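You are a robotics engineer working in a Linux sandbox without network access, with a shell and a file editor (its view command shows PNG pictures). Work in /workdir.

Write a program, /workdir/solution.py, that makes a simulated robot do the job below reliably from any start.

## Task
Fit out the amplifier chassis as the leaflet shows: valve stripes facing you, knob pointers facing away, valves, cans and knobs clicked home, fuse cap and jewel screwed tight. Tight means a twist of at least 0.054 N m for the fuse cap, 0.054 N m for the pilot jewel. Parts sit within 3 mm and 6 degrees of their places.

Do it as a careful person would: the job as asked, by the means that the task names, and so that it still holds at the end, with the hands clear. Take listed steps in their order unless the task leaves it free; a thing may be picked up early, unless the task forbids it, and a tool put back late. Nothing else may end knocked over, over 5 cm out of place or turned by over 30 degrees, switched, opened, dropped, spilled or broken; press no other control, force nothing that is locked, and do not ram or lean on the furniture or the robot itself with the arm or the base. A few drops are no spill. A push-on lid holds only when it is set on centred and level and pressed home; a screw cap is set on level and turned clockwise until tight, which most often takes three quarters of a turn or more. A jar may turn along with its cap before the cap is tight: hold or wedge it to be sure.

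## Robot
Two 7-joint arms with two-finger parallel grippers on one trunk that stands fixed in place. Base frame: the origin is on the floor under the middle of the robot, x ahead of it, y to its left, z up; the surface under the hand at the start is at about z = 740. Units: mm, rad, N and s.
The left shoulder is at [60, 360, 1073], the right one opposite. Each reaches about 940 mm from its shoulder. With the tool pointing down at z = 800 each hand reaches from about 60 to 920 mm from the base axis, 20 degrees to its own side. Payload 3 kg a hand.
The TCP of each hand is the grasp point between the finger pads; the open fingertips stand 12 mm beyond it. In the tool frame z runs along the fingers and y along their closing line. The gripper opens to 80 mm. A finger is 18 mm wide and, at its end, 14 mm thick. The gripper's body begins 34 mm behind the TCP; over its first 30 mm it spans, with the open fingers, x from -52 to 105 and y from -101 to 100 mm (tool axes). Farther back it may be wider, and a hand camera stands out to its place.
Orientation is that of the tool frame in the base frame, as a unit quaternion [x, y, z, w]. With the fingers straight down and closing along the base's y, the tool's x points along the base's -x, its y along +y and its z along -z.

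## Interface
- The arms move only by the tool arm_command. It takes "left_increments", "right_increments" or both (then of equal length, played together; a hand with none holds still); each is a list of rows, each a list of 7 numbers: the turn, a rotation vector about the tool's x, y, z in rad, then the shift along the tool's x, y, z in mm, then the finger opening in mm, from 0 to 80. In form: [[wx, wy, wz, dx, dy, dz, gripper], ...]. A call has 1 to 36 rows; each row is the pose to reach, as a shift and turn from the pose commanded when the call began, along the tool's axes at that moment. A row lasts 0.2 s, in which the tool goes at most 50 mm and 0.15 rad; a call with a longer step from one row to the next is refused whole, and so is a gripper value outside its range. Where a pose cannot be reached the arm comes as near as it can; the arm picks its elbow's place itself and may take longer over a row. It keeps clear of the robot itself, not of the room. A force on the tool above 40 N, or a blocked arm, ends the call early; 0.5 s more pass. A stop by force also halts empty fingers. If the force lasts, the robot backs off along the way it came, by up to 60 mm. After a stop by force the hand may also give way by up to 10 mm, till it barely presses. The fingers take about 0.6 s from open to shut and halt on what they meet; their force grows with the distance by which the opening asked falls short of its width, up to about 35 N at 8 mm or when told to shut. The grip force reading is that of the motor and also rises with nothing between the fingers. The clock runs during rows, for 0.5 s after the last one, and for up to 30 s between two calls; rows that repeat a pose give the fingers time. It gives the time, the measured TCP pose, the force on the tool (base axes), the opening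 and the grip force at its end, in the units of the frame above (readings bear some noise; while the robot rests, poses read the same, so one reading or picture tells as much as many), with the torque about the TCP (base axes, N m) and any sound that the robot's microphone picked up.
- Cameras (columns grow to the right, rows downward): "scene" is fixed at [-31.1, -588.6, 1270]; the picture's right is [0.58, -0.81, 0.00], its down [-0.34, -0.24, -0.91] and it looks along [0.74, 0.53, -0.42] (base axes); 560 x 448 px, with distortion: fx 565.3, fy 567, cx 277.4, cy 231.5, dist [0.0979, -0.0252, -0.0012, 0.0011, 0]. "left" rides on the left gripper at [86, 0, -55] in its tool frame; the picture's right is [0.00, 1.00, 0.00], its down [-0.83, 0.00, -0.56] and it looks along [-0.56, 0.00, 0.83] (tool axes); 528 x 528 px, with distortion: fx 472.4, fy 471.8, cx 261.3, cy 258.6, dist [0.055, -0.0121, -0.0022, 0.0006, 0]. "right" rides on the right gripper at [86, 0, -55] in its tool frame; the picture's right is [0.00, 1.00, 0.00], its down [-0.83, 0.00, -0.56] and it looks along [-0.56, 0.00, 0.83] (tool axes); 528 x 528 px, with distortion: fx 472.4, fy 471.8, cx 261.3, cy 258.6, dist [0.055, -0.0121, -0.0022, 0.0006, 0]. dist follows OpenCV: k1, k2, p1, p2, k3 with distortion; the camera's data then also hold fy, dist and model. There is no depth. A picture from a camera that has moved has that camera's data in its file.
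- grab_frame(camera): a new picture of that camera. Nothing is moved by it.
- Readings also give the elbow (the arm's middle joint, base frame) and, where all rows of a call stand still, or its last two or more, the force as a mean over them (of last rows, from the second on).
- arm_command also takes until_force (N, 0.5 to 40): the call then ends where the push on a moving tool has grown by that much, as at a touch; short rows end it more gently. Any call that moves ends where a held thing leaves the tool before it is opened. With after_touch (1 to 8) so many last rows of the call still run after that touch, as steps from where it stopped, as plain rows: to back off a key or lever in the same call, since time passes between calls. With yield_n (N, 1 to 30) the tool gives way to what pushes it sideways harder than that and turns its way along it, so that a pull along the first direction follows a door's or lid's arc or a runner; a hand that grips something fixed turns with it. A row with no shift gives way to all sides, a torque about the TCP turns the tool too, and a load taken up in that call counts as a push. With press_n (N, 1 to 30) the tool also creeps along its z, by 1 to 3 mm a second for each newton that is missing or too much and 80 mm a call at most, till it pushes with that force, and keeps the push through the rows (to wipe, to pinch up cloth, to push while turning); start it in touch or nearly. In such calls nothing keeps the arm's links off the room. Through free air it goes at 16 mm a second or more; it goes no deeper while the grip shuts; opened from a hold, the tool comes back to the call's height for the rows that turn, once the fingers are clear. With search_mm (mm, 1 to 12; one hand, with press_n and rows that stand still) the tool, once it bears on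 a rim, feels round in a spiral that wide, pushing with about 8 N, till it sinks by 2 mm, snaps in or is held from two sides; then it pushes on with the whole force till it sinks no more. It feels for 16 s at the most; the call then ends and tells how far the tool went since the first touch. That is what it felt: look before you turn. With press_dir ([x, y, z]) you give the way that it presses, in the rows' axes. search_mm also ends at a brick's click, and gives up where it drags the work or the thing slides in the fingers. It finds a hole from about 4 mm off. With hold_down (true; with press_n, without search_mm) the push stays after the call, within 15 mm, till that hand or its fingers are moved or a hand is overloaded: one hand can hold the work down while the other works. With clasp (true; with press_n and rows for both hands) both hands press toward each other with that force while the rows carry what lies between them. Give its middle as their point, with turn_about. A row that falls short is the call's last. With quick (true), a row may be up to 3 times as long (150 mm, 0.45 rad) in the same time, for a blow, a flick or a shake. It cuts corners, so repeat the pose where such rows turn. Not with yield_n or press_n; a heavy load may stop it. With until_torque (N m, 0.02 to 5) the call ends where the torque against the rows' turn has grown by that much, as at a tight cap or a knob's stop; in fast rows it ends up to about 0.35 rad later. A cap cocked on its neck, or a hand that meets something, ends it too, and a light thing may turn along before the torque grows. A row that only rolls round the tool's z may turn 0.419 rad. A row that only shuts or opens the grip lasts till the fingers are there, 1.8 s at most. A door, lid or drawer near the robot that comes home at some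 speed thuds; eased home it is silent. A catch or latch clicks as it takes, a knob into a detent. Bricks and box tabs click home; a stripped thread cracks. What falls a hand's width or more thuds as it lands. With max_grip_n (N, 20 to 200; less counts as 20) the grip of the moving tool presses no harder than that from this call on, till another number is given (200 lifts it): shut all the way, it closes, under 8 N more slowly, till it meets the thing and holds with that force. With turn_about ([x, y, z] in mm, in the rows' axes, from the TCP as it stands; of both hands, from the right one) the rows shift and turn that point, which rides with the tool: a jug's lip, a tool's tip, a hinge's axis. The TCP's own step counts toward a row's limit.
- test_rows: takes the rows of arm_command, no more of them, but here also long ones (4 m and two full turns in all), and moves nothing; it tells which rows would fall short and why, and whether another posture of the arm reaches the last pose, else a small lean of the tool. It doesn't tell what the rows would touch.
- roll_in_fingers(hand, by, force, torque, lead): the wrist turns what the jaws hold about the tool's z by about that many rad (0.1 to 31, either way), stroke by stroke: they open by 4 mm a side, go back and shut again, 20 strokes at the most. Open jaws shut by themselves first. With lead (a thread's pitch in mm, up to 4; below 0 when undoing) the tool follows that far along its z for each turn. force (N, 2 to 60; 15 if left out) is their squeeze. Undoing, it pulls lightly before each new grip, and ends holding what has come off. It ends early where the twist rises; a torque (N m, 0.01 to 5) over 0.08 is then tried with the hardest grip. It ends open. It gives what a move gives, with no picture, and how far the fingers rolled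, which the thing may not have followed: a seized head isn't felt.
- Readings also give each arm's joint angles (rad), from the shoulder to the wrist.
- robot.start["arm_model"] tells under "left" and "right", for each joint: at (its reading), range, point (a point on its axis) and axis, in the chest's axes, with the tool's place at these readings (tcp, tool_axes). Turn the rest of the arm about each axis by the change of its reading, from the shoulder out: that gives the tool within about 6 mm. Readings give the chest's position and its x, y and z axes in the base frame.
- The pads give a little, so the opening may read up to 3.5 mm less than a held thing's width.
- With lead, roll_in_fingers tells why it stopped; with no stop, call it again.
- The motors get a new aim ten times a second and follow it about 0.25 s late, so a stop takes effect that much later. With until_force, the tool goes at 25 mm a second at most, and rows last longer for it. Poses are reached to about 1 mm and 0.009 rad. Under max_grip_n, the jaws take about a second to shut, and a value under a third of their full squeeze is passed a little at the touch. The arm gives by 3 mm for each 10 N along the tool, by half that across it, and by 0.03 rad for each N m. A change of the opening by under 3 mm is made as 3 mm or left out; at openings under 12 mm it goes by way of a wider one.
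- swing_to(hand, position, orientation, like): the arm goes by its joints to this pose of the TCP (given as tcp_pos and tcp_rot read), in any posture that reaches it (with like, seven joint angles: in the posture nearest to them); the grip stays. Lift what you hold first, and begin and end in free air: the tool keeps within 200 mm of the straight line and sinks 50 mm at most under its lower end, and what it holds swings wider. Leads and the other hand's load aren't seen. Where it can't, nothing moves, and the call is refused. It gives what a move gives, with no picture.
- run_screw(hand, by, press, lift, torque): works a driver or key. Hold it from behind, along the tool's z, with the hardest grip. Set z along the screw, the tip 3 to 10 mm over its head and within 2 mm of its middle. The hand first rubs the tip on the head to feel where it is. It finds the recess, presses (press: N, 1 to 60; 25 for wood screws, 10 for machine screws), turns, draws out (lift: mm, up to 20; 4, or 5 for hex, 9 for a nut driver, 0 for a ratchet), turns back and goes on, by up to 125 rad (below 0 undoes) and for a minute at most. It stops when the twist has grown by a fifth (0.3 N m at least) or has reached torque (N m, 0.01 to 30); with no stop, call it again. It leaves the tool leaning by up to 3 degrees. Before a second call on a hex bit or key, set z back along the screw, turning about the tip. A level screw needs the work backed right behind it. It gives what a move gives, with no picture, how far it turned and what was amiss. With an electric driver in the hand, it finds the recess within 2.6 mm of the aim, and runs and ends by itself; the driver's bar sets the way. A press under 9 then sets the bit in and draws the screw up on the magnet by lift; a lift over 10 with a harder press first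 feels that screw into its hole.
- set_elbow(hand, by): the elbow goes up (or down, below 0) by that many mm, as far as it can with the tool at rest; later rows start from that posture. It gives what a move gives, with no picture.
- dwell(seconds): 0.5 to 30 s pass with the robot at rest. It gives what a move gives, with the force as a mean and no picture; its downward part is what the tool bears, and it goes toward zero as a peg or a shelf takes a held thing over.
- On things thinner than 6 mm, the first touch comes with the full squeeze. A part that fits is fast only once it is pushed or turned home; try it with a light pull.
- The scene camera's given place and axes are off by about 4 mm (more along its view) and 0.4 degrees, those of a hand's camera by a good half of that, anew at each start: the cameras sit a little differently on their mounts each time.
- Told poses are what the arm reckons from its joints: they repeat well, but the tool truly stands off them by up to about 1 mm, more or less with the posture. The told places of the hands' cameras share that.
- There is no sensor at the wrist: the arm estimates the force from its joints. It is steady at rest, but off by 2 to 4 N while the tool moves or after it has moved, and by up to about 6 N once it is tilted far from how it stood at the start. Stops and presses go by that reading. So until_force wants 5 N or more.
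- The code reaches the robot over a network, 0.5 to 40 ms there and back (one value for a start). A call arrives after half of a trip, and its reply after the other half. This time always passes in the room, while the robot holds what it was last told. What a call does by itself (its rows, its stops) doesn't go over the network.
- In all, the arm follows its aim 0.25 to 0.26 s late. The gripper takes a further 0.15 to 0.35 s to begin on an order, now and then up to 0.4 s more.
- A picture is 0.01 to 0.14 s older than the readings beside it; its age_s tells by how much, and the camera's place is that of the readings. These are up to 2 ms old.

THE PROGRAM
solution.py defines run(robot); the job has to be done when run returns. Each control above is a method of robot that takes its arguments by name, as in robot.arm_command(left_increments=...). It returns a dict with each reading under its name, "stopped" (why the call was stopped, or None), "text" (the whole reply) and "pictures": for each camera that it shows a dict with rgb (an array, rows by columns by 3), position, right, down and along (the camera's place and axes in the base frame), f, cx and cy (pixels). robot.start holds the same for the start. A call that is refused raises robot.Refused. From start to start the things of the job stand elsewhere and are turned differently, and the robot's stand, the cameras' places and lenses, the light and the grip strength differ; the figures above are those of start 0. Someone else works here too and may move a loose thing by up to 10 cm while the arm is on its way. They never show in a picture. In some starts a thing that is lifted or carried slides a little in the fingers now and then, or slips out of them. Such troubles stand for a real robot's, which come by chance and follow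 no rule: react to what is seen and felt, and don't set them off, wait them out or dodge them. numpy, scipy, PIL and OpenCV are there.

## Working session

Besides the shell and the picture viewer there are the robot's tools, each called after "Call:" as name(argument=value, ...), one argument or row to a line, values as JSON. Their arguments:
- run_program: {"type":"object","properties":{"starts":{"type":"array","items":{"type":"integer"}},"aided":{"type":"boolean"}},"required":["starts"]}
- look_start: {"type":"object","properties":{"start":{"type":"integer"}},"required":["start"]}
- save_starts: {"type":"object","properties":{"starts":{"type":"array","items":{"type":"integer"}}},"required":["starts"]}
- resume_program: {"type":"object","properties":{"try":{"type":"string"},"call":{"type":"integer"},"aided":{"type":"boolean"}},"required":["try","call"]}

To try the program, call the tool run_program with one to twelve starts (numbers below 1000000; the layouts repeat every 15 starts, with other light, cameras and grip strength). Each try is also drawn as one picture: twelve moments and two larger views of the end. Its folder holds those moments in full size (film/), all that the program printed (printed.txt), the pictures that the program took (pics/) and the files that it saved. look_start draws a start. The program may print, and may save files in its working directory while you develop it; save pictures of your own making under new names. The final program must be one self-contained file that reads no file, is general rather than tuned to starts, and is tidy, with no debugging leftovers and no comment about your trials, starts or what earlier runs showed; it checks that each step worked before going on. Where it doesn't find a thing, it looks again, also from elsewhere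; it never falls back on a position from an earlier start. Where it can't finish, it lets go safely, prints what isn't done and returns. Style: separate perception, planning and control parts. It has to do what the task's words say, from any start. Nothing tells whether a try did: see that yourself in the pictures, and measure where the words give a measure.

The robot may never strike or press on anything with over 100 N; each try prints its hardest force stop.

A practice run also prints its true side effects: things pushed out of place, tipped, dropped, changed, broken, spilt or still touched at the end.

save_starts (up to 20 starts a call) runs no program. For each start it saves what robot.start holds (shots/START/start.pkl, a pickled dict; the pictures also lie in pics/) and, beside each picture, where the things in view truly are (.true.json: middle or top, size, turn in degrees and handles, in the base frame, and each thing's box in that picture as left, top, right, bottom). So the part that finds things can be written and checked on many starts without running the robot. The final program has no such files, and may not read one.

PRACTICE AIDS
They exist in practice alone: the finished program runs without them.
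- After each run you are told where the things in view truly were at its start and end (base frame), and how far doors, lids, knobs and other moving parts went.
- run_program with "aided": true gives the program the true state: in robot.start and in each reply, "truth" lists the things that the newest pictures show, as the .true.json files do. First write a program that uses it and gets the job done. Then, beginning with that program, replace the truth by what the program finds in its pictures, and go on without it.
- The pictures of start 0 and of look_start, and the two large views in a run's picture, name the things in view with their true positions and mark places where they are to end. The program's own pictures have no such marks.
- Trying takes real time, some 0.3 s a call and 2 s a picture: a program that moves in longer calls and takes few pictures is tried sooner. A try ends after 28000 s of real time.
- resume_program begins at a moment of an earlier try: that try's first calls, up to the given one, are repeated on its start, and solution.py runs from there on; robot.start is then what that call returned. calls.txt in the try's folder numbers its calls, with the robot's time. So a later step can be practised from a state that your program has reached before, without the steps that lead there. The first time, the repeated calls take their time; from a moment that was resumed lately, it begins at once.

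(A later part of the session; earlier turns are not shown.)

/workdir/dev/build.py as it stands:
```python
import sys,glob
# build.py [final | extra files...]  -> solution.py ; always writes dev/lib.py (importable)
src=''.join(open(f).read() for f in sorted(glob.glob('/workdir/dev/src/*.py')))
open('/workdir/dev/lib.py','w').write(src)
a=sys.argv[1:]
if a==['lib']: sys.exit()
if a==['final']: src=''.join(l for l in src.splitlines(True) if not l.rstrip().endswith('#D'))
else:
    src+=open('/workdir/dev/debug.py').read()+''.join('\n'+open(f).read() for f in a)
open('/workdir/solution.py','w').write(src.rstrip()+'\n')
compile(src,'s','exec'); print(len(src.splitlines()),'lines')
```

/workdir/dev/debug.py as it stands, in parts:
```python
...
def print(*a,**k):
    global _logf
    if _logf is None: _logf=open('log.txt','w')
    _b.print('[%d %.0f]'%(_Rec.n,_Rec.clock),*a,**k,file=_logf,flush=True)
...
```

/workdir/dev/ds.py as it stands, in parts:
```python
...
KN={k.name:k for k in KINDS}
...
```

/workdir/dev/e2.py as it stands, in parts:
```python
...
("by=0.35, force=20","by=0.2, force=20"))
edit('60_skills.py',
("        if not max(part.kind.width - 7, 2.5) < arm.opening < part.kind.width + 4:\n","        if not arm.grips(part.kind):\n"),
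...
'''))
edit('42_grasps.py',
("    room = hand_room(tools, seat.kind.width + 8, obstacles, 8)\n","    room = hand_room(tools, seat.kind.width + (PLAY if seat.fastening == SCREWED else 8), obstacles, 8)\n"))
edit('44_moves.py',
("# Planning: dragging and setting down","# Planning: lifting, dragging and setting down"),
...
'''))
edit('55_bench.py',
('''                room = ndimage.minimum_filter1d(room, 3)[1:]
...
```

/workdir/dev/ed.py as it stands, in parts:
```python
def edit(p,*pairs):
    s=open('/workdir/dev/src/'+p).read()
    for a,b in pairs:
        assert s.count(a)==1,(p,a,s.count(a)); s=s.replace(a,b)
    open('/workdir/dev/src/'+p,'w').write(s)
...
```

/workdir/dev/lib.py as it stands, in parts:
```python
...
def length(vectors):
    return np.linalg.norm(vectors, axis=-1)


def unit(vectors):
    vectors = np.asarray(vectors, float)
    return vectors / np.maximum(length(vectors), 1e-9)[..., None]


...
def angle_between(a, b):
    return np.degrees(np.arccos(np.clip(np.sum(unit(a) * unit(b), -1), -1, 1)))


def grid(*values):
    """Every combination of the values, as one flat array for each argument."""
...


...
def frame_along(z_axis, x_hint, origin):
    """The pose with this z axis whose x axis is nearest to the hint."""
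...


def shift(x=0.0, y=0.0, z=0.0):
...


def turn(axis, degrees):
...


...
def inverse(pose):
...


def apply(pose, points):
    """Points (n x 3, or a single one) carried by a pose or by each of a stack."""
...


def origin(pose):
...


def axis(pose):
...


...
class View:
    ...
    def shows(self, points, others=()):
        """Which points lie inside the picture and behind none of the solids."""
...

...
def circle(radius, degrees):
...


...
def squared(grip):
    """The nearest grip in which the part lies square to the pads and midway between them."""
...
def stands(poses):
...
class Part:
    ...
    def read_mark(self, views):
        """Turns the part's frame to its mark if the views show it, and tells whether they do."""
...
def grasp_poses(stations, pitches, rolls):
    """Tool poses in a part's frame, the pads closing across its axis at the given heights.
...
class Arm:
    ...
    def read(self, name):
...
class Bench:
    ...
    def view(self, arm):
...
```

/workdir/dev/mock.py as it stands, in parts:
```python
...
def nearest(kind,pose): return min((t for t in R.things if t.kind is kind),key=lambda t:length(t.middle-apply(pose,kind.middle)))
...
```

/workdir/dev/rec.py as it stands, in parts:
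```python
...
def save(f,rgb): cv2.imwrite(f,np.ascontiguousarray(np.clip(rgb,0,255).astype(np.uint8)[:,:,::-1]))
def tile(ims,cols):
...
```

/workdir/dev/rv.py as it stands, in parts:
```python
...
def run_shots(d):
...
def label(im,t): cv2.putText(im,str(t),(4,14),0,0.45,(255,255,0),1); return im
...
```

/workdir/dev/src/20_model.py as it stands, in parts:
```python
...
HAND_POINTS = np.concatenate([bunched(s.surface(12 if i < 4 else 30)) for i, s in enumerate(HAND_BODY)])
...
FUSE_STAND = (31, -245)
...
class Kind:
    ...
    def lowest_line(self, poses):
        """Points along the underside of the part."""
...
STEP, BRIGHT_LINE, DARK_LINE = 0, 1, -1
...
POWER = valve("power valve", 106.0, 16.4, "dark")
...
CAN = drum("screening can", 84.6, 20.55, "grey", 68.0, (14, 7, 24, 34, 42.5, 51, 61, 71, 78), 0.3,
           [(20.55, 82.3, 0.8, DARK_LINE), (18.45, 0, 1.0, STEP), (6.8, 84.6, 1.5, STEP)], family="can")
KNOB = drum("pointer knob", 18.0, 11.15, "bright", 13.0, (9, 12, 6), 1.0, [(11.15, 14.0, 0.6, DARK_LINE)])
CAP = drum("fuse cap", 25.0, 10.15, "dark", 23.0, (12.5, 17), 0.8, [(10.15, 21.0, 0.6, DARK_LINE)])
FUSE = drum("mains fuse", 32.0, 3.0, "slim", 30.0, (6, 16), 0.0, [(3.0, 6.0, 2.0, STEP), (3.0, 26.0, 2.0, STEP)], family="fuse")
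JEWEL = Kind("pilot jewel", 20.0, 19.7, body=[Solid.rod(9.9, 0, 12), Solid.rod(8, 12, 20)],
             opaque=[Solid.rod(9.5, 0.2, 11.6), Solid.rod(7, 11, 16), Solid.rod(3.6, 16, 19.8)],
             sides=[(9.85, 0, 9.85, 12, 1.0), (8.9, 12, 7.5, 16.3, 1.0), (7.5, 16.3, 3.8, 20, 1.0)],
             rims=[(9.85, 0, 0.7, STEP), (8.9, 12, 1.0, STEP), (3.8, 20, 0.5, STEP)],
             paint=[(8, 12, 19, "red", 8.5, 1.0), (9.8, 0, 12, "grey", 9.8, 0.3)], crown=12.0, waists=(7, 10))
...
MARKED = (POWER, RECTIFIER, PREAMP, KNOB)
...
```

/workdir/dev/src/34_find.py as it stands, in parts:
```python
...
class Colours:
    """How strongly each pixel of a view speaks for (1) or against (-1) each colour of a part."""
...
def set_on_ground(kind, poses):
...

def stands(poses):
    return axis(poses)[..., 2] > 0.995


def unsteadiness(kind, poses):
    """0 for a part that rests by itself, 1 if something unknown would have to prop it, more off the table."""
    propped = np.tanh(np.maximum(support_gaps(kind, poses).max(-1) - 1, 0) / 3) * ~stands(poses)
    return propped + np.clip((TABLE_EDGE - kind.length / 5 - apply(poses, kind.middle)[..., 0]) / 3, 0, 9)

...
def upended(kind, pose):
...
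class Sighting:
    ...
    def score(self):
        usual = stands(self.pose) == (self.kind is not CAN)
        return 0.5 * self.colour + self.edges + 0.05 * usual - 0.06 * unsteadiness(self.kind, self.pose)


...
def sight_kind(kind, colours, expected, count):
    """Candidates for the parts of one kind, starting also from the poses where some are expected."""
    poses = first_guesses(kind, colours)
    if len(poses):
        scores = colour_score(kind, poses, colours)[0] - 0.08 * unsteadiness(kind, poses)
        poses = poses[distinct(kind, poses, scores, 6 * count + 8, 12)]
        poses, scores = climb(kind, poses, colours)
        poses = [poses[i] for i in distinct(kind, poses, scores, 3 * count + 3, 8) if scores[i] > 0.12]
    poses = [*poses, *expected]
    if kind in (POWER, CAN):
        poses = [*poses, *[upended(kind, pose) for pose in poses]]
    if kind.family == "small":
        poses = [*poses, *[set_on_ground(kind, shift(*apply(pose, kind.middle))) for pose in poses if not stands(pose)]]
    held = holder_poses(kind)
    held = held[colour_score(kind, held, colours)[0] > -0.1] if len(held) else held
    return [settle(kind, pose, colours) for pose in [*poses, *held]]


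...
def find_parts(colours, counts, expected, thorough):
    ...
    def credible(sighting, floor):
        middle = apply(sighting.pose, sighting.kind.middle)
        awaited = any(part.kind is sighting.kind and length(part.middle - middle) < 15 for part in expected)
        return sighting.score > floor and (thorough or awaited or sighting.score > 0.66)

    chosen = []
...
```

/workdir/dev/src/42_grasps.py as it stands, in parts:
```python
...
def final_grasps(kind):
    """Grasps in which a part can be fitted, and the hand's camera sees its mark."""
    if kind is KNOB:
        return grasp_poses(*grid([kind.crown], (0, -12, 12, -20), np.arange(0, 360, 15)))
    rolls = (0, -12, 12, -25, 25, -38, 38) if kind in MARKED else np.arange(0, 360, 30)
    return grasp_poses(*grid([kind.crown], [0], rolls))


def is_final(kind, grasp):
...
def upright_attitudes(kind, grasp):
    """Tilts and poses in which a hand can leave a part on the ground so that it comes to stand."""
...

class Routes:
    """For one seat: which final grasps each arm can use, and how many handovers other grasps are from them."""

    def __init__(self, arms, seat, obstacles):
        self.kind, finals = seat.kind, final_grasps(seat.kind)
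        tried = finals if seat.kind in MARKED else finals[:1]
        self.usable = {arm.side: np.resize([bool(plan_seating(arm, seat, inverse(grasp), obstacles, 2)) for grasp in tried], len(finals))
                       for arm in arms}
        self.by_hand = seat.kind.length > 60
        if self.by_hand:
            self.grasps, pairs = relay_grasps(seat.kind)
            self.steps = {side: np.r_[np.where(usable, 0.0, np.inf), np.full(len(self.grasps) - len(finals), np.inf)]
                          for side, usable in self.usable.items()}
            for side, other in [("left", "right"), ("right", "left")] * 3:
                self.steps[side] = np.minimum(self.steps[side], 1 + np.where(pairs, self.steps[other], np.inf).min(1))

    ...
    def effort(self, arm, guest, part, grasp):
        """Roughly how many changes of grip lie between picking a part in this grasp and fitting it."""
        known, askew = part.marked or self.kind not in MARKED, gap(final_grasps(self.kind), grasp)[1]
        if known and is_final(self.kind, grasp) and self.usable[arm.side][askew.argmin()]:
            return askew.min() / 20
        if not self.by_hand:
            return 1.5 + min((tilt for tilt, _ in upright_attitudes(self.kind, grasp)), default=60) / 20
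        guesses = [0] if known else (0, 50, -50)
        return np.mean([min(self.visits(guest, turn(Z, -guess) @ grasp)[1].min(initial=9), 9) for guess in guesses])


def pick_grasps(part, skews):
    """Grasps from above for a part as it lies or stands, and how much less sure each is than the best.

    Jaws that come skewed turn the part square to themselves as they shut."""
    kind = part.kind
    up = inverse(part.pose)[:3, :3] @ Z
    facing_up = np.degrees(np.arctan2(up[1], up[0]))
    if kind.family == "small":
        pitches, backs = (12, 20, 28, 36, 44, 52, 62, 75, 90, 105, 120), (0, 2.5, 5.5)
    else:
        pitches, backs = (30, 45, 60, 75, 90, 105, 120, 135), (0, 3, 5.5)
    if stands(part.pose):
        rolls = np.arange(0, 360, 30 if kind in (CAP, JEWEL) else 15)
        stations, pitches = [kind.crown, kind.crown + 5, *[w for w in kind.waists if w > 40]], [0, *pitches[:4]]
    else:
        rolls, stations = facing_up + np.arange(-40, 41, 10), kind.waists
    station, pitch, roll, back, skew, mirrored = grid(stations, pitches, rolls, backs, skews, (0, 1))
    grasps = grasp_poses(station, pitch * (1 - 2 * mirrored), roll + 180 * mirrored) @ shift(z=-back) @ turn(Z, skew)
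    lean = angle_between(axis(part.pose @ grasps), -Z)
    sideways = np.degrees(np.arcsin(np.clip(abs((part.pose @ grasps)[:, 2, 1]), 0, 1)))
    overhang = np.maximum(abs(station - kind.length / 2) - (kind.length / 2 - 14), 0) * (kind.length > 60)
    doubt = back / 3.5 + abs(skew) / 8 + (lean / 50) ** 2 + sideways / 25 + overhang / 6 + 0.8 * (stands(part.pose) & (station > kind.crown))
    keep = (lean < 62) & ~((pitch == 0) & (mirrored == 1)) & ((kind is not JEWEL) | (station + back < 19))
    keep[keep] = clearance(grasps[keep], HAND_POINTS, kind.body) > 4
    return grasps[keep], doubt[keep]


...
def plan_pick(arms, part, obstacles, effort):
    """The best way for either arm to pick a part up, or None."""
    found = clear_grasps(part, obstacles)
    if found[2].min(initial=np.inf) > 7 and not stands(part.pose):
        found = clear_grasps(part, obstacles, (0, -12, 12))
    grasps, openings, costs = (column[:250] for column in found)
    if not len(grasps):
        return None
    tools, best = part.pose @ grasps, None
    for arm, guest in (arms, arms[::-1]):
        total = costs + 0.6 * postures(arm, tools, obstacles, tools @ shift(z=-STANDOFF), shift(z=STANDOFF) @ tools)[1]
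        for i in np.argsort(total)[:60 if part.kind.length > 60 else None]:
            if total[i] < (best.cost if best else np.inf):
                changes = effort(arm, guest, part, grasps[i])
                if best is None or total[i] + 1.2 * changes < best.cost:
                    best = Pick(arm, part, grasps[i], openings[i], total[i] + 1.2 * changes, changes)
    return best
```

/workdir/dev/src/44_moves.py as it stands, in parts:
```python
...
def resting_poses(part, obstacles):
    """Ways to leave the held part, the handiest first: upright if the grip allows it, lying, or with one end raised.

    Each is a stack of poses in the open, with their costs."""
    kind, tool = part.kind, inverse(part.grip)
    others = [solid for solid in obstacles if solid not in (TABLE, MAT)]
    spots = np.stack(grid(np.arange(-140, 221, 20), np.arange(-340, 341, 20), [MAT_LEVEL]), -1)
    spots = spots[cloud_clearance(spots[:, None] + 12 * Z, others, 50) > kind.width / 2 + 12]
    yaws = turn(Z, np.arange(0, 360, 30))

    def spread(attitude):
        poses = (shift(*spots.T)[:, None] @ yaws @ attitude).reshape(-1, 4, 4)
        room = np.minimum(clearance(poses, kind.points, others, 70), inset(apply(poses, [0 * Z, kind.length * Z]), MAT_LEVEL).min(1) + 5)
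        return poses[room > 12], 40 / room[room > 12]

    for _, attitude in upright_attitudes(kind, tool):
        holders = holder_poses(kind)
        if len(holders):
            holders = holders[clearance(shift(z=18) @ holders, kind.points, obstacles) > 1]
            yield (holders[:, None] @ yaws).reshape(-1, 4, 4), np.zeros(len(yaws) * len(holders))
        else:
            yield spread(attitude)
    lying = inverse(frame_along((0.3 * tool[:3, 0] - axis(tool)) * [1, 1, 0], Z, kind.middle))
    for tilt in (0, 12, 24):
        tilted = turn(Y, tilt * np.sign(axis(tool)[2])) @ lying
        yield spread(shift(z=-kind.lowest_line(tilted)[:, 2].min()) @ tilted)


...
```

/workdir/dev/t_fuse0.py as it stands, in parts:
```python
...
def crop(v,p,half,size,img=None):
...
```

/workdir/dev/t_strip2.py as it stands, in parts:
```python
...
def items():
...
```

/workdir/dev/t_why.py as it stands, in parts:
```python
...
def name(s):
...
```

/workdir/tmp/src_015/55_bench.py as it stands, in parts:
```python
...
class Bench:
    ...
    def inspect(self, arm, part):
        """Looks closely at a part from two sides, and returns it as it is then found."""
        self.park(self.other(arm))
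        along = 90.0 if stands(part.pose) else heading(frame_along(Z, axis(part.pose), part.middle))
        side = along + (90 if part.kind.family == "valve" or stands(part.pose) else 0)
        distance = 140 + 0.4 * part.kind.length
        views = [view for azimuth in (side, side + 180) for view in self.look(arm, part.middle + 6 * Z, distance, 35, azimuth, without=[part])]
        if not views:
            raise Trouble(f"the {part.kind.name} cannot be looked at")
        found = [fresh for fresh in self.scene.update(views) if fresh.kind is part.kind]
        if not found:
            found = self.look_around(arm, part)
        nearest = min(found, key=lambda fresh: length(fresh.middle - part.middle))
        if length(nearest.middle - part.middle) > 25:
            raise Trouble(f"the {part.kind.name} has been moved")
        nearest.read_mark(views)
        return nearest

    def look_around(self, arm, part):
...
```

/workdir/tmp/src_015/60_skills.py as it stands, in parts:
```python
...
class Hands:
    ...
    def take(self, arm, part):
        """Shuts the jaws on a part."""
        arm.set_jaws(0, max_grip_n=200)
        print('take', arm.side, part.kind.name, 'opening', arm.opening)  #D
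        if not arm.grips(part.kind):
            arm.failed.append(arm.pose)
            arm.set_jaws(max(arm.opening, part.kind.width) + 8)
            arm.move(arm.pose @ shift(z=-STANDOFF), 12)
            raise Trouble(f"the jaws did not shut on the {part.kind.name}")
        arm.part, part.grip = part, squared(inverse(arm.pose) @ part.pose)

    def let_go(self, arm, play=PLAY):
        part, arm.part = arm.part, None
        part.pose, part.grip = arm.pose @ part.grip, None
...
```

```bash
cd /workdir/dev; export OMP_NUM_THREADS=1; grep -h -A1 "take .* mains fuse" ../runs/014*/log.txt ../runs/015*/log.txt | grep grip | cut -c1-60 | awk '{print $7}' | tr '\n' ' '; cat > t_under.py <<'E'
from t_fuse0 import *
ims=[]
for run in sorted(glob.glob('/workdir/runs/01[45]*')):
    S=run_shots(run)
    for n,s in S.items():
        for k,pose in s.loose:
            if k in('pointer knob','fuse cap','pilot jewel') and not stands(pose):
                eye=origin(s.tool@s.mount); p=apply(pose,KN[k].middle); d=length(eye-p); c=unit(eye-p)@axis(pose)
                if d<200 and c<-0.45:
                    v=s.view()
                    if v.shows(p+circle(15,np.arange(0,360,90))).all(): ims.append((k,c,label(crop(v,p,22,150),run[-3:]+' %d'%n)))
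out=[]
for k in ('pointer knob','fuse cap','pilot jewel'): out+=[i[2] for i in sorted([i for i in ims if i[0]==k],key=lambda i:i[1])[:8]]
print(len(ims)); save('/workdir/tmp/m.png',tile(out,8))
E
rm -f ../tmp/m.png; python3 t_under.py
```

```text
0.47 0.51 0.54 0.51 0.55 0.55 0.53 0.54 0.48 0.46 0.52 0.42 0.48 0.50 0.54 0.49 0.55 54
```

View /workdir/tmp/m.png

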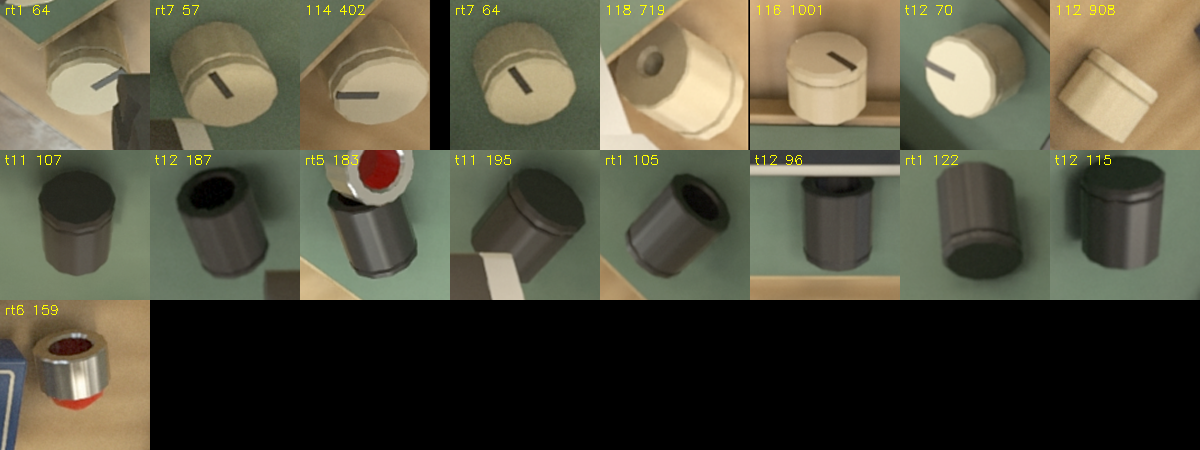

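```bash
cd /workdir/dev; export OMP_NUM_THREADS=1; cat > /tmp/e.py <<'E'
from ed import *
edit('20_model.py',('1.0, [(11.15, 14.0, 0.6, DARK_LINE)])','1.0, [(11.15, 14.0, 0.6, DARK_LINE), (3.3, 0, 2.0, STEP)])'),
 ('0.8, [(10.15, 21.0, 0.6, DARK_LINE)])','0.8, [(10.15, 21.0, 0.6, DARK_LINE), (7.1, 0, 2.0, STEP)])'),
 ('rims=[(9.85, 0, 0.7, STEP), ','rims=[(9.85, 0, 0.7, STEP), (6.8, 0, 1.0, STEP), '),
 ('30.0, (6, 16)','30.0, (6, 26)'))
edit('34_find.py',("""def stands(poses):
    return axis(poses)[..., 2] > 0.995
""",'''def stands(poses):
    """Whether a part stands on one of its ends."""
    return abs(axis(poses)[..., 2]) > 0.995


def on_its_head(poses):
    return axis(poses)[..., 2] < -0.995
'''),("""        usual = stands(self.pose) == (self.kind is not CAN)
        return 0.5 * self.colour + self.edges + 0.05 * usual - 0.06 * unsteadiness(self.kind, self.pose)
""","""        usual = stands(self.pose) == (self.kind is not CAN) and not on_its_head(self.pose)
        return 0.5 * self.colour + self.edges + 0.05 * usual - 0.06 * unsteadiness(self.kind, self.pose) - 0.15 * self.astray

    @property
    def astray(self):
        \"\"\"For the fuse, which is easily imagined in any slim thing: how far it is from its stand (0 to 1).\"\"\"
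        return min(length(origin(self.pose)[:2] - FUSE_STAND) / 250, 1) if self.kind is FUSE else 0
"""),("""    if kind in (POWER, CAN):
        poses = [*poses, *[upended(kind, pose) for pose in poses]]
    if kind.family == "small":
        poses = [*poses, *[set_on_ground(kind, shift(*apply(pose, kind.middle))) for pose in poses if not stands(pose)]]
""","""    if kind.family == "small":
        poses = [*poses, *[set_on_ground(kind, shift(*apply(pose, kind.middle))) for pose in poses if not stands(pose)]]
    poses = [*poses, *[upended(kind, pose) for pose in poses if kind in (POWER, CAN) or kind in (KNOB, CAP) and stands(pose)]]
"""),("""        return sighting.score > floor and (thorough or awaited or sighting.score > 0.66)
""","""        return sighting.score > floor and (awaited or sighting.score > (0.66 if not thorough else 0.55 * (sighting.astray > 0.02)))
"""))
edit('42_grasps.py',("""    rolls = (0, -12, 12, -25, 25, -38, 38) if kind in MARKED else np.arange(0, 360, 30)
    return grasp_poses(*grid([kind.crown], [0], rolls))
""","""    rolls = (0, -12, 12, -25, 25, -38, 38) if kind in MARKED else np.arange(0, 360, 30)
    grasps = grasp_poses(*grid([kind.crown], [0], rolls))
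    return np.r_[grasps, upended(kind, np.eye(4)) @ grasps] if kind is FUSE else grasps
"""),("""class Routes:
""",'''def lying_attitudes(kind, grasp):
    """Tilts and poses in which a hand can lay a part down, if need be with one end raised."""
    lying = inverse(frame_along((0.3 * grasp[:3, 0] - axis(grasp)) * [1, 1, 0], Z, kind.middle))
    for tilt in (0, 12, 24):
        tilted = turn(Y, tilt * np.sign(axis(grasp)[2])) @ lying
        tilted = shift(z=-kind.lowest_line(tilted)[:, 2].min()) @ tilted
        if apply(tilted @ grasp, HAND_POINTS)[..., 2].min() > 3:
            yield tilt, tilted


class Routes:
'''),("self.by_hand = seat.kind.length > 60","self.by_hand = seat.kind.family != \"small\""),
("""            return 1.5 + min((tilt for tilt, _ in upright_attitudes(self.kind, grasp)), default=60) / 20
""","""            changes = [first + tilt / 20 for first, attitudes in ((1.5, upright_attitudes), (4, lying_attitudes))
                       for tilt, _ in itertools.islice(attitudes(self.kind, grasp), 1)]
            return min(changes, default=9)
"""),("""(30, 45, 60, 75, 90, 105, 120, 135), (0, 3, 5.5)
""","""(30, 45, 60, 75, 90, 105, 120, 135), (0, 3, 6.7 if kind is FUSE else 5.5)
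"""),("[0, *pitches[:4]]","[0, *pitches[:6]]"),
("""    lean = angle_between(axis(part.pose @ grasps), -Z)
""","""    if on_its_head(part.pose):
        grasps = upended(kind, np.eye(4)) @ grasps
    lean = angle_between(axis(part.pose @ grasps), -Z)
"""),("((kind is not JEWEL) | (station + back < 19))","~(stands(part.pose) & (station + back > kind.crown + 6.5))"),
("[:60 if part.kind.length > 60 else None]",'[:None if part.kind.family == "small" else 60]'))
edit('44_moves.py',("""    lying = inverse(frame_along((0.3 * tool[:3, 0] - axis(tool)) * [1, 1, 0], Z, kind.middle))
    for tilt in (0, 12, 24):
        tilted = turn(Y, tilt * np.sign(axis(tool)[2])) @ lying
        yield spread(shift(z=-kind.lowest_line(tilted)[:, 2].min()) @ tilted)
""","""    for _, attitude in lying_attitudes(kind, tool):
        yield spread(attitude)
"""))
edit('60_skills.py',("""        arm.part, part.grip = part, squared(inverse(arm.pose) @ part.pose)
""","""        arm.part, part.grip = part, squared(inverse(arm.pose) @ part.pose)
        if part.kind is FUSE and axis(part.grip)[2] > 0:    # it is the same either way up
            part.grip = upended(FUSE, part.grip)
"""))
E
PYTHONPATH=. python3 /tmp/e.py; python3 build.py lib
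cat > t_head.py <<'E'
from rv import *
import sys
for run in sys.argv[1:]:
    S=run_shots(run); L=open(f'/workdir/runs/{run}/log.txt').read().split('\n')
    for i,l in enumerate(L):
        if '] PICK' in l and ('mine pointer' in L[i-1] or 'mine fuse' in L[i-1]):
            n=int(l[1:].split()[0]); kind=KNOB if 'pointer' in L[i-1] else CAP
            p=np.array([float(x) for x in L[i-1].split('[')[2].split(']')[0].split()]); ns=[m for m in S if m<=n][-2:]
            cols=[Colours(S[m].view()) for m in ns]; loose=S[ns[0]].loose
            exp=[pose for k,pose in loose if KN[k] is kind and length(apply(pose,kind.middle)-p)<30]
            F=sorted([s for s in sight_kind(kind,cols,exp,1) if length(apply(s.pose,kind.middle)-p)<12],key=lambda s:-s.score)
            best=lambda f:max([s.score for s in F if f(s)],default=0); a=axis(F[0].pose)
            print(run[-3:],n,kind.name[:4],'up %.2f head %.2f lying %.2f rev %.2f'%(best(lambda s:axis(s.pose)[2]>.995),best(lambda s:on_its_head(s.pose)),best(lambda s:not stands(s.pose)),best(lambda s:axis(s.pose)@a<-0.8)),L[i-1].split('mk')[1][:5],L[i-1].split('true')[-1])
E
python3 t_head.py 014_start11{2,3,4,6} > /tmp/a.txt 2>&1 & python3 t_head.py 014_start1{17,18,20,21} > /tmp/b.txt 2>&1; wait; cat /tmp/a.txt /tmp/b.txt
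```

```text
112 679 fuse up 0.81 head 0.54 lying 0.55 rev 0.54  ?0 |  yaw 11.0 tilt 0 my tilt 0
112 803 poin up 0.61 head 0.43 lying 0.56 rev 0.43  2 |   yaw -88.0 tilt 0 my tilt 0
112 839 poin up 0.64 head 0.49 lying 0.58 rev 0.49  26 |  yaw -65.0 tilt 0 my tilt 0
112 863 poin up 0.62 head 0.45 lying 0.58 rev 0.45  113   yaw 23.0 tilt 0 my tilt 0
112 897 poin up 0.55 head 0.46 lying 0.63 rev 0.49  ?14   yaw -133.0 tilt 40 my tilt 94
112 908 poin up 0.53 head 0.36 lying 0.81 rev 0.69  ?101  yaw -167.0 tilt 86 my tilt 90
112 931 poin up 0.66 head 0.49 lying 0.57 rev 0.49  -29   yaw -119.0 tilt 0 my tilt 0
113 629 fuse up 0.82 head 0.54 lying 0.00 rev 0.54  ?0 |  yaw -134.0 tilt 0 my tilt 0
113 652 fuse up 0.85 head 0.54 lying 0.57 rev 0.54  ?-0   yaw -135.0 tilt 0 my tilt 0
113 676 fuse up 0.85 head 0.55 lying 0.55 rev 0.55  ?-0   yaw -135.0 tilt 0 my tilt 0
113 698 fuse up 0.85 head 0.55 lying 0.57 rev 0.55  ?0 |  yaw -136.0 tilt 0 my tilt 0
113 721 fuse up 0.84 head 0.56 lying 0.55 rev 0.56  ?0 |  yaw -136.0 tilt 0 my tilt 0
113 742 fuse up 0.84 head 0.54 lying 0.54 rev 0.54  ?0 |  yaw -137.0 tilt 0 my tilt 0
113 765 fuse up 0.83 head 0.54 lying 0.59 rev 0.54  ?0 |  yaw -137.0 tilt 0 my tilt 0
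113 787 fuse up 0.85 head 0.57 lying 0.59 rev 0.57  ?0 |  yaw -137.0 tilt 0 my tilt 0
113 912 poin up 0.66 head 0.46 lying 0.62 rev 0.46  -32   yaw -122.0 tilt 0 my tilt 0
113 939 poin up 0.64 head 0.42 lying 0.55 rev 0.42  50 |  yaw -40.0 tilt 0 my tilt 0
113 964 poin up 0.49 head 0.32 lying 0.69 rev 0.63  82 |  yaw -91.0 tilt 86 my tilt 87
113 990 poin up 0.62 head 0.48 lying 0.58 rev 0.48  -176  yaw 94.0 tilt 0 my tilt 0
113 1016 poin up 0.44 head 0.30 lying 0.68 rev 0.57  -6 |  yaw -97.0 tilt 86 my tilt 87
113 1038 poin up 0.51 head 0.36 lying 0.76 rev 0.63  -31   yaw -121.0 tilt 86 my tilt 86
113 1061 poin up 0.61 head 0.46 lying 0.60 rev 0.46  -30   yaw -120.0 tilt 0 my tilt 0
114 813 fuse up 0.79 head 0.52 lying 0.59 rev 0.52  ?0 |  yaw 21.0 tilt 0 my tilt 0
114 834 fuse up 0.82 head 0.52 lying 0.55 rev 0.52  ?-0   yaw 20.0 tilt 0 my tilt 0
114 960 poin up 0.73 head 0.46 lying 0.58 rev 0.46  40 |  yaw -51.0 tilt 0 my tilt 0
114 1007 poin up 0.53 head 0.47 lying 0.57 rev 0.51  ?59   yaw -16.0 tilt 38 my tilt 90
114 1019 poin up 0.62 head 0.43 lying 0.57 rev 0.43  158   yaw 68.0 tilt 0 my tilt 0
114 1047 poin up 0.64 head 0.40 lying 0.57 rev 0.40  118   yaw 28.0 tilt 0 my tilt 0
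114 1068 poin up 0.78 head 0.54 lying 0.60 rev 0.54  118   yaw 28.0 tilt 0 my tilt 0
114 1097 poin up 0.52 head 0.38 lying 0.79 rev 0.59  163   yaw -15.0 tilt 90 my tilt 89
114 1121 poin up 0.51 head 0.36 lying 0.80 rev 0.61  -58   yaw -59.0 tilt 90 my tilt 90
114 1149 poin up 0.73 head 0.48 lying 0.58 rev 0.48  0 |   yaw -90.0 tilt 0 my tilt 0
114 1185 poin up 0.72 head 0.49 lying 0.58 rev 0.49  10 |  yaw -81.0 tilt 0 my tilt 0
116 659 fuse up 0.79 head 0.50 lying 0.51 rev 0.50  ?0 |  yaw -58.0 tilt 0 my tilt 0
116 681 fuse up 0.80 head 0.50 lying 0.55 rev 0.50  ?0 |  yaw -58.0 tilt 0 my tilt 0
116 705 fuse up 0.85 head 0.52 lying 0.55 rev 0.52  ?0 |  yaw -58.0 tilt 0 my tilt 0
116 826 poin up 0.62 head 0.43 lying 0.48 rev 0.43  166   yaw 76.0 tilt 0 my tilt 0
116 869 poin up 0.42 head 0.28 lying 0.70 rev 0.60  79 |  yaw -10.0 tilt 86 my tilt 87
116 895 poin up 0.68 head 0.49 lying 0.55 rev 0.49  169   yaw 79.0 tilt 0 my tilt 0
116 922 poin up 0.68 head 0.45 lying 0.57 rev 0.45  154   yaw 65.0 tilt 0 my tilt 0
116 947 poin up 0.64 head 0.47 lying 0.56 rev 0.47  -171  yaw 99.0 tilt 0 my tilt 0
116 972 poin up 0.67 head 0.47 lying 0.56 rev 0.47  150   yaw 60.0 tilt 0 my tilt 0
116 1001 poin up 0.43 head 0.28 lying 0.61 rev 0.54  178   yaw 4.0 tilt 86 my tilt 87
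116 1024 poin up 0.64 head 0.44 lying 0.52 rev 0.44  1 |   yaw -89.0 tilt 0 my tilt 0
117 694 fuse up 0.71 head 0.49 lying 0.56 rev 0.49  ?0 |  yaw 83.0 tilt 0 my tilt 0
117 716 fuse up 0.82 head 0.52 lying 0.59 rev 0.52  ?0 |  yaw 53.0 tilt 0 my tilt 0
117 840 poin up 0.75 head 0.50 lying 0.55 rev 0.50  -28   yaw -118.0 tilt 0 my tilt 0
117 869 poin up 0.79 head 0.51 lying 0.66 rev 0.51  97 |  yaw 7.0 tilt 0 my tilt 0
117 896 poin up 0.75 head 0.51 lying 0.55 rev 0.51  -69   yaw -159.0 tilt 0 my tilt 0
117 924 poin up 0.51 head 0.41 lying 0.67 rev 0.53  -97   yaw -92.0 tilt 90 my tilt 93
117 949 poin up 0.77 head 0.53 lying 0.61 rev 0.53  60 |  yaw -30.0 tilt 0 my tilt 0
118 593 fuse up 0.78 head 0.50 lying 0.55 rev 0.50  ?-0   yaw -13.0 tilt 0 my tilt 0
118 716 poin up 0.70 head 0.43 lying 0.55 rev 0.43  26 |  yaw -64.0 tilt 0 my tilt 0
118 737 poin up 0.67 head 0.42 lying 0.57 rev 0.42  119   yaw 30.0 tilt 0 my tilt 3
118 766 poin up 0.63 head 0.45 lying 0.60 rev 0.45  0 |   yaw -90.0 tilt 0 my tilt 23
118 792 poin up 0.67 head 0.49 lying 0.59 rev 0.49  72 |  yaw -18.0 tilt 0 my tilt 0
118 820 poin up 0.67 head 0.46 lying 0.61 rev 0.46  111   yaw 21.0 tilt 0 my tilt 0
118 841 poin up 0.67 head 0.42 lying 0.62 rev 0.42  -150  yaw 120.0 tilt 0 my tilt 0
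118 870 poin up 0.46 head 0.29 lying 0.66 rev 0.55  -174  yaw 7.0 tilt 90 my tilt 90
118 891 poin up 0.48 head 0.34 lying 0.74 rev 0.54  -150  yaw 30.0 tilt 90 my tilt 89
118 914 poin up 0.55 head 0.41 lying 0.56 rev 0.41  -180  yaw 87.0 tilt 0 my tilt 9
118 937 poin up 0.61 head 0.41 lying 0.55 rev 0.41  -150  yaw 120.0 tilt 0 my tilt 0
118 958 poin up 0.66 head 0.43 lying 0.51 rev 0.43  -150  yaw 118.0 tilt 0 my tilt 3
120 674 fuse up 0.79 head 0.54 lying 0.55 rev 0.54  ?-0   yaw 97.0 tilt 0 my tilt 0
120 797 poin up 0.67 head 0.43 lying 0.50 rev 0.43  -91   yaw 179.0 tilt 0 my tilt 0
120 839 poin up 0.65 head 0.45 lying 0.57 rev 0.45  -125  yaw 145.0 tilt 0 my tilt 0
120 869 poin up 0.65 head 0.45 lying 0.54 rev 0.45  -116  yaw 154.0 tilt 0 my tilt 0
120 896 poin up 0.39 head 0.30 lying 0.63 rev 0.00  177   yaw 86.0 tilt 86 my tilt 88
120 921 poin up 0.42 head 0.29 lying 0.67 rev 0.61  61 |  yaw -30.0 tilt 86 my tilt 87
120 956 poin up 0.63 head 0.41 lying 0.55 rev 0.41  68 |  yaw -22.0 tilt 0 my tilt 0
121 928 fuse up 0.84 head 0.53 lying 0.57 rev 0.53  ?0 |  yaw -1.0 tilt 0 my tilt 0
121 949 fuse up 0.82 head 0.54 lying 0.52 rev 0.54  ?-0   yaw -30.0 tilt 0 my tilt 0
121 1072 poin up 0.74 head 0.51 lying 0.61 rev 0.51  81 |  yaw -10.0 tilt 0 my tilt 0
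121 1099 poin up 0.61 head 0.46 lying 0.58 rev 0.46  -112  yaw 157.0 tilt 0 my tilt 0
121 1128 poin up 0.71 head 0.46 lying 0.53 rev 0.46  -164  yaw 105.0 tilt 0 my tilt 0
121 1163 poin up 0.63 head 0.42 lying 0.55 rev 0.42  -0 |  yaw -91.0 tilt 0 my tilt 0
```

```bash
cd /workdir/dev; export OMP_NUM_THREADS=1; cat > /tmp/e.py <<'E'
from ed import *
edit('55_bench.py',("""        nearest.read_mark(views)
        return nearest
""","""        if not nearest.read_mark(views) and part.kind is KNOB and stands(nearest.pose) and not on_its_head(nearest.pose):
            nearest.pose = upended(KNOB, nearest.pose)      # no pointer is to be seen on top
        return nearest
"""))
E
PYTHONPATH=. python3 /tmp/e.py; python3 build.py lib; cat runmock.sh; cat mock.py; cat t_hard.py | head -40
```

```text
# runmock.sh SEED SLIP layouts...
export OMP_NUM_THREADS=1; s=$1; p=$2; shift; shift; echo "$@" | tr ' ' '\n' | xargs -P2 -I{} python3 mock.py {} $s $p 2>&1
"""Kinematic mock: python3 mock.py LAYOUT SEED [slip probability] ; log in tmp/mock_L_S.txt"""
import sys,types,time,pickle,traceback,builtins
import numpy as np
import lib; from lib import *; from rec import records
KN={k.name:k for k in KINDS}
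st,seed=int(sys.argv[1]),int(sys.argv[2]); SLIP=float(sys.argv[3]) if len(sys.argv)>3 else 0.0
rng=np.random.default_rng(seed); logf=open(f'/workdir/tmp/mock_{st}_{seed}.txt','w')
np.set_printoptions(precision=1,suppress=True,linewidth=200)
class Refused(Exception): pass
class Thing:
    def __init__(s,kind,pose): s.kind,s.pose,s.by,s.seat,s.turned=kind,pose,{},None,0.0
    middle=property(lambda s:apply(s.pose,s.kind.middle))
    def solids(s): return [b.at(s.pose) for b in s.kind.body]
class Robot:
    Refused=Refused
    def __init__(s):
        s.start=records(f'/workdir/runs/008_start{st}')[0][2]; s.C=pickle.load(open(f'/workdir/tmp/set{st}.pkl','rb'))['left']['C']
        s.things=[Thing(KN[n],p@turn(Z,rng.uniform(0,360))) for n,p,*_ in pickle.load(open(f'/workdir/tmp/det{st}.pkl','rb'))]
        s.clutter=pickle.load(open(f'/workdir/tmp/clut{st}.pkl','rb')); s.clock=0; s.n=0; s.pics=0; s.events=[]; s.arm={}; s.cpu=time.process_time(); s.cputot=0
        for side in ('left','right'):
            a=Arm(s,side); a.reckon_from(s.C); s.arm[side]=types.SimpleNamespace(chain=a.chain,pose=a.pose,joints=a.joints,opening=80.0,side=side,twist=0.0,force=0.0)
    def tick(s): c=time.process_time()-s.cpu; s.clock+=min(c,30); s.cputot+=c
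    def note(s,*a): s.events.append(a[0]); log('   !!',*a)
    def held(s,a): return next((t for t in s.things if a.side in t.by),None)
    def reply(s,stopped=None,text=''):
        r=dict(stopped=stopped,text=text,clock=s.clock,pictures={}); s.n+=1
        for side,a in s.arm.items():
            T=s.C@a.pose; r.update({side+'_tcp_pos':origin(T),side+'_tcp_rot':Rotation.from_matrix(T[:3,:3]).as_quat(),side+'_joint angles':a.joints,side+'_opening':a.opening,side+'_force':[0,0,a.force],side+'_wrist_torque':[0,0,a.twist]})
        s.cpu=time.process_time(); return r
    def grab_frame(s,camera):
        s.tick(); s.pics+=1; p=dict(s.start['pictures'][camera]); p['rgb']=np.full((528,528,3),100,np.uint8); r=s.reply(); r['pictures']={camera:p}; return r
    def set_elbow(s,hand,by):
        s.tick(); a=s.arm[hand]; ch=a.chain; j=a.joints[None].copy(); z0=ch.forward(j)[1][0,3,2]; free=np.ones((1,7),bool); n=0
        for n in range(80):
            t,p,ax=ch.forward(j); J=np.concatenate([np.cross(ax[0],origin(t[0])-p[0])/300,ax[0]],1); null=np.linalg.svd(J.T)[2][-1]
            c=[j+sg*0.06*null for sg in (1,-1)]; c=[q+ch.step(q,a.pose[None],free)[0] for q in c]; z=[ch.forward(q)[1][0,3,2] for q in c]; k=int(np.argmax(z))
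            if z[k]<p[0,3,2]+0.3 or z[k]>z0+by+3 or (c[k]<ch.range[0]+0.03).any() or (c[k]>ch.range[1]-0.03).any(): break
            j=c[k]
        a.joints=j[0]; s.clock+=0.7+0.05*n; s.elbows=getattr(s,'elbows',0)+1
        return s.reply()
    def roll_in_fingers(s,hand,by,force,torque,lead):
        s.tick(); a=s.arm[hand]; t=min(s.things,key=lambda u:length(u.middle-origin(a.pose))); s.clock+=8
        if t.turned>=720: return s.reply('the twist at the wrist rose')
        t.turned+=20; s.rest(t); return s.reply()
    def seat_at(s,t):
        for seat in SEATS:
            if seat.kind is t.kind and length((origin(t.pose)-origin(seat.pose))[:2])<6 and axis(t.pose)[2]>0.98 and origin(t.pose)[2]-origin(seat.pose)[2]<seat.entry+2: return seat
    def sink(s,t):
        "how far the held thing is below where it would touch"
        seat=s.seat_at(t)
        if seat:
            h=origin(t.pose)[2]-origin(seat.pose)[2]
            if t.seat: return -h
            ok=length((origin(t.pose)-origin(seat.pose))[:2])<seat.play*1.3
            return ({CLICKED:7,DROPPED:0,SCREWED:3-min(t.turned,720)/240}[seat.fastening] if ok else seat.entry)-h
        P=t.kind.lowest_line(t.pose); return (ground_level(P)-P[:,2]).max()
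    def place(s,a,pose):
        t=s.held(a)
        if t is not None and len(t.by)==1:
            new=pose@t.by[a.side]
            if s.seat_at(t): t.turned+=-wrap(heading(new)-heading(t.pose))
            t.pose=new
        a.pose=pose
    def bump(s,a):
        o=s.arm['left' if a.side=='right' else 'right']; t=s.held(a)
        solids=FIXTURES+s.clutter.footprints+[b for u in s.things if u is not t for b in u.solids()]+hand_solids(o.pose,o.opening)+link_solids(o.chain,o.joints)
        c=clearance(a.pose[None],hand_points(a.opening),solids,1)[0]
        if c<-1.5: s.why=[(i-len(solids),q.bounds.mean(0)) for i,q in enumerate(solids) if clearance(a.pose[None],hand_points(a.opening),[q],1)[0]<-1.5]
        if t is not None and not s.seat_at(t) and len(t.by)==1 and origin(t.pose)[2]>30 and origin(a.pose)[2]>60:
            c=min(c,clearance(t.pose[None],t.kind.points,solids[:-14],1)[0])
        return c
    def jaws(s,a,o):
        t=s.held(a)
        if t is not None:
            if o>t.kind.width:
                del t.by[a.side]; a.opening=o; a.twist=0
                if not t.by: s.rest(t)
            return
        if o<a.opening-1:
            for t in s.things:
                g=inverse(a.pose)@t.pose; sp=apply(g,np.linspace(0,1,60)[:,None]*Z*t.kind.length)
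                d=np.hypot(np.maximum(abs(sp[:,0])-9,0),np.maximum(abs(sp[:,2]-3)-9,0)); i=d.argmin()
                if d[i]<1 and abs(sp[i,1])<a.opening/2 and o<t.kind.width:
                    station=held_at(g); off=abs(apply(g,station)[1])
                    if off>4: s.note('offcentre grasp',t.kind.name,off)
                    if not t.by and not s.seat_at(t):
                        g=frame_along(axis(g)*[1,0,1],g[:3,0],apply(g,station)*[1,0,1])@shift(*-station)
                        ab=shift(z=3); g=ab@turn(Y,rng.normal(0,1.5))@inverse(ab)@g
                    t.by[a.side]=g; a.opening=t.kind.width-1; return
        a.opening=o
    def rest(s,t):
        seat=s.seat_at(t)
        if seat:
            if seat.fastening==DROPPED or (seat.fastening==SCREWED and t.turned>=720): t.seat=seat
            if t.seat: t.pose=seat.pose@turn(Z,heading(inverse(seat.pose)@t.pose))
            return
        if s.sink(t)<-6: s.note('drop',t.kind.name,s.sink(t))
        ring=[h for h in holder_poses(t.kind) if length(origin(h)-origin(t.pose))<8]
        if axis(t.pose)[2]>(0.88 if t.kind.family=='small' else 0.96) and (ring or t.kind.family in('small','can')):
            t.pose=frame_along(Z,t.pose[:3,0],origin(ring[0]) if ring else origin(t.pose))
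            if ring: return
        else:
            ax=unit(axis(t.pose)*[1,1,0]+1e-3*X); t.pose=frame_along(ax,t.pose[:3,0],t.middle)@shift(*-t.kind.middle)
        t.pose=set_on_ground(t.kind,t.pose)
    def arm_command(s,until_force=None,press_n=None,press_dir=None,search_mm=None,max_grip_n=None,**kw):
        s.tick(); (k,rows),=kw.items(); a=s.arm[k.split('_')[0]]; rows=np.array(rows,float)
        assert 1<=len(rows)<=36 and np.isfinite(rows).all()
        poses=a.pose@frame(rotation(rows[:,:3]),rows[:,3:6]); d,ang=gap(np.r_[[a.pose],poses[:-1]],poses)
        if d.max()>50 or np.radians(ang.max())>0.15 or rows[:,6].max()>80: s.note('refused',d.max(),ang.max()); raise Refused('step')
        s.clock+=0.5+(np.maximum(d/25,0.2).sum() if until_force else 0.2*len(rows)); text=''; stopped=None; a.force=0
        if abs(rows[0,6]-a.opening)>2 and d.max()<0.1: s.clock+=0.7
        s.jaws(a,rows[0,6]); t=s.held(a)
        if t is not None and d.sum()>50 and len(t.by)==1 and not s.seat_at(t) and rng.random()<SLIP:
            if rng.random()<0.3:
                del t.by[a.side]; t.pose=t.pose@turn(X,rng.normal(0,40)); s.note('SLIP OUT',t.kind.name,t.middle); s.rest(t); a.opening=0; return s.reply('left the hand')
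            ab=shift(z=3); t.by[a.side]=shift(rng.normal(0,2),0,rng.uniform(0,5))@ab@turn(Y,rng.normal(0,6))@inverse(ab)@t.by[a.side]; s.note('slide',t.kind.name)
        dragged=None
        if t is None and a.opening<1: dragged=min(s.things,key=lambda u:min(b.distance(apply(a.pose,Z*12)[None])[0] for b in u.solids()))
        if dragged is not None and min(b.distance(apply(a.pose,Z*12)[None])[0] for b in dragged.solids())>30: dragged=None
        worst=9
        for pose in poses:
            j=a.chain.follow(blend(a.pose,pose,np.array([0,0.5,1])),a.joints)
            if j is None: s.note('out of reach',a.side,np.round(a.joints,2).tolist()); break
            j=j[-1:]
            before=a.pose; a.joints=j[0]; s.place(a,pose)
            if dragged is not None:
                if press_n:
                    ab=frame_along(Z,axis(dragged.pose),dragged.middle)[:3,:3]; m=(origin(pose)-origin(before))@ab*[0.9,0.5,0]
                    dragged.pose=set_on_ground(dragged.kind,shift(*ab@m)@dragged.pose)
                elif until_force and min(b.distance(apply(a.pose,Z*12)[None])[0] for b in dragged.solids())<0.5: stopped='touch'; break
                continue
            if t is not None and len(t.by)==1 and origin(pose)[2]<origin(before)[2]-0.01 and s.sink(t)>0 and not press_n and not t.turned>1:
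                if not until_force and s.sink(t)>2: s.note('ram',t.kind.name,s.sink(t))
                if until_force: s.place(a,shift(z=s.sink(t))@a.pose); stopped='touch'; break
            worst=min(worst,s.bump(a))
        if worst<-1.5: s.note('collision',a.side,'%.1f'%worst,origin(a.pose),getattr(s,'why',0)); s.why=0
        if t is not None and s.seat_at(t):
            seat=s.seat_at(t)
            if press_n and press_n>20 and seat.fastening==CLICKED and not t.seat and abs(wrap(heading(t.pose)-heading(seat.pose)))<(5 if t.kind.family=='valve' else 999):
                s.place(a,shift(z=origin(seat.pose)[2]-origin(t.pose)[2])@a.pose); t.seat=seat; text='heard: snap'
            if seat.fastening==SCREWED: a.twist=0.2*(t.turned>725)
        elif t is not None: t.seat=None; t.turned=0
        return s.reply(stopped,text)
R=Robot()
def log(*a,**k): builtins.print('[%d %.0f]'%(R.n,R.clock),*a,file=logf,flush=True)
def nearest(kind,pose): return min((t for t in R.things if t.kind is kind),key=lambda t:length(t.middle-apply(pose,kind.middle)))
def seen(t,like,mm=0.25,deg=0.3):
    c=shift(*t.kind.middle); p=t.pose@c@nudge(np.r_[rng.normal(0,mm,3),rng.normal(0,deg,3)*(not stands(t.pose))])@inverse(c)
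    return frame_along(axis(p),like[:3,0],origin(p))
def m_fit(kind,tool,grip,views):
    t=nearest(kind,tool@grip)
    if length(t.middle-apply(tool@grip,kind.middle))>30: return grip,0.05
    return inverse(tool)@seen(t,tool@grip),0.5
def m_track(kind,pose,view,others=()):
    t=nearest(kind,pose)
    return (seen(t,pose),0.5) if length(t.middle-apply(pose,kind.middle))<6 else (pose,0.05)
def marker(real,kinds):
    def f(pose,view):
        _,_,ex=real(pose,view); t=min((t for t in R.things if t.kind in kinds),key=lambda t:length(origin(t.pose)-origin(pose)))
        az=heading(inverse(pose)@t.pose)
        return (az+rng.normal(0,0.5),0.8,ex) if ex[int(round(az))%360] else (None,0.0,ex)
    return f
def m_find(colours,counts,expected,thorough):
    out=[]
    for t in R.things:
        if not t.by and not t.seat and any(c.view.shows((t.middle+Z*t.kind.width/3)[None])[0] for c in colours) or thorough and not t.by and not t.seat:
            out.append(Sighting(t.kind,seen(t,turn(Z,77)@turn(Y,13)),1,1,1))
    return out
class MColours:
    def __init__(s,v): s.view=v
    def explain(s,x): pass
def m_clutter(self,c,p): self.footprints=R.clutter.footprints
def GRIP(grip):
    g=inverse(grip); a=-axis(g); pitch=angle_between(a,Z)
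    return 's%.0f p%.0f r%.0f'%(apply(g,Z*3)[2],pitch*np.sign(-g[2,0]+1e-6),np.degrees(np.arctan2(-g[0,1],g[1,1]))%360-180)
Clutter.update=m_clutter
vars(lib).update(print=log,fit_in_hand=m_fit,track=m_track,find_stripe=marker(find_stripe,MARKED[:3]),find_pointer=marker(find_pointer,[KNOB]),find_parts=m_find,Colours=MColours,
  colour_score=lambda k,p,c:(np.array([0.3]),0),find_chassis=lambda v,a:R.C,calibrate=lambda v,c:(CAMERA,np.eye(4)),measure_mat_tone=lambda v:np.zeros(3),
  GRIP=GRIP,TRUTH=lambda *a:0,SHOW=lambda *a:0,GIVE_UP=lambda j,s:R.note('GAVE UP',s),OVERTIME=lambda:R.clock>3500,SKIP=lambda s:False)
import os
if os.environ.get('KEEP'):
    keep=min(R.things,key=lambda t:length(t.middle[:2]-eval(os.environ['KEEP']))); open_seat=[q for q in SEATS if q.kind is keep.kind][-1]; done=[q for q in SEATS if q is not open_seat]
    done=done[:SEATS.index(open_seat)]
    R.things=[keep]+[Thing(q.kind,q.pose) for q in done]
    for t,q in zip(R.things[1:],done): t.seat=q
    _i=Scene.__init__
    def init(self): _i(self); self.fitted={q:Part(q.kind,q.pose) for q in done}
    Scene.__init__=init; lib.SKIP=lambda q:q is not open_seat
exec(os.environ.get('EXEC',''))
try: run(R)
except Exception: log(traceback.format_exc()); print(traceback.format_exc()[-900:])
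from collections import Counter
good=sum(t.seat is not None and (t.kind not in MARKED or abs(wrap(heading(t.pose)-heading(t.seat.pose)))<5) for t in R.things)
print(st,seed,'seated %d/%d'%(good,len(R.things)),'sim %.0f cpu %.0f calls %d pics %d'%(R.clock,R.cputot,R.n,R.pics),'elbows',R.elbows,'MB',__import__('resource').getrusage(0).ru_maxrss//1024,dict(Counter(R.events)),flush=True)
# pick feasibility of every part in the order of the leaflet, under pose noise
from lib import *; from rec import records; import pickle,types,sys,time
np.set_printoptions(precision=1,suppress=True,linewidth=200)
KN={k.name:k for k in KINDS}
def setup(st):
    C=pickle.load(open(f'/workdir/tmp/set{st}.pkl','rb'))['left']['C']; r=types.SimpleNamespace(start=records(f'/workdir/runs/008_start{st}')[0][2])
    arms=[Arm(r,s) for s in ('right','left')]
    for a in arms: a.reckon_from(C)
    sc=Scene(); sc.clutter=pickle.load(open(f'/workdir/tmp/clut{st}.pkl','rb')); sc.loose=[Part(KN[n],p) for n,p,*_ in pickle.load(open(f'/workdir/tmp/det{st}.pkl','rb'))]
    return arms,sc
if __name__=='__main__':
    arms,sc=setup(1); sc.fitted={s:Part(s.kind,s.pose) for s in SEATS[:8]}; sc.loose=[p for p in sc.loose if p.kind.family!='valve']
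    for p in sc.loose:
        if p.kind is CAN:
            ob=sc.obstacles(p); g=clear_grasps(p,ob); g2=clear_grasps(p,ob,(0,-12,12)); print(p.middle,len(g[0]),g[2][:4],len(g2[0]),g2[2][:4])
            t=time.time(); pk=plan_pick(arms,p,ob,lambda *a:0); print(pk and pk.cost); m,ab=free_drags(p,ob); print(len(m),[x[:2].round().tolist() for x in m]); d=plan_drag(arms,p,ob); print(d and (origin(d[1]),origin(d[2])),time.time()-t)
```

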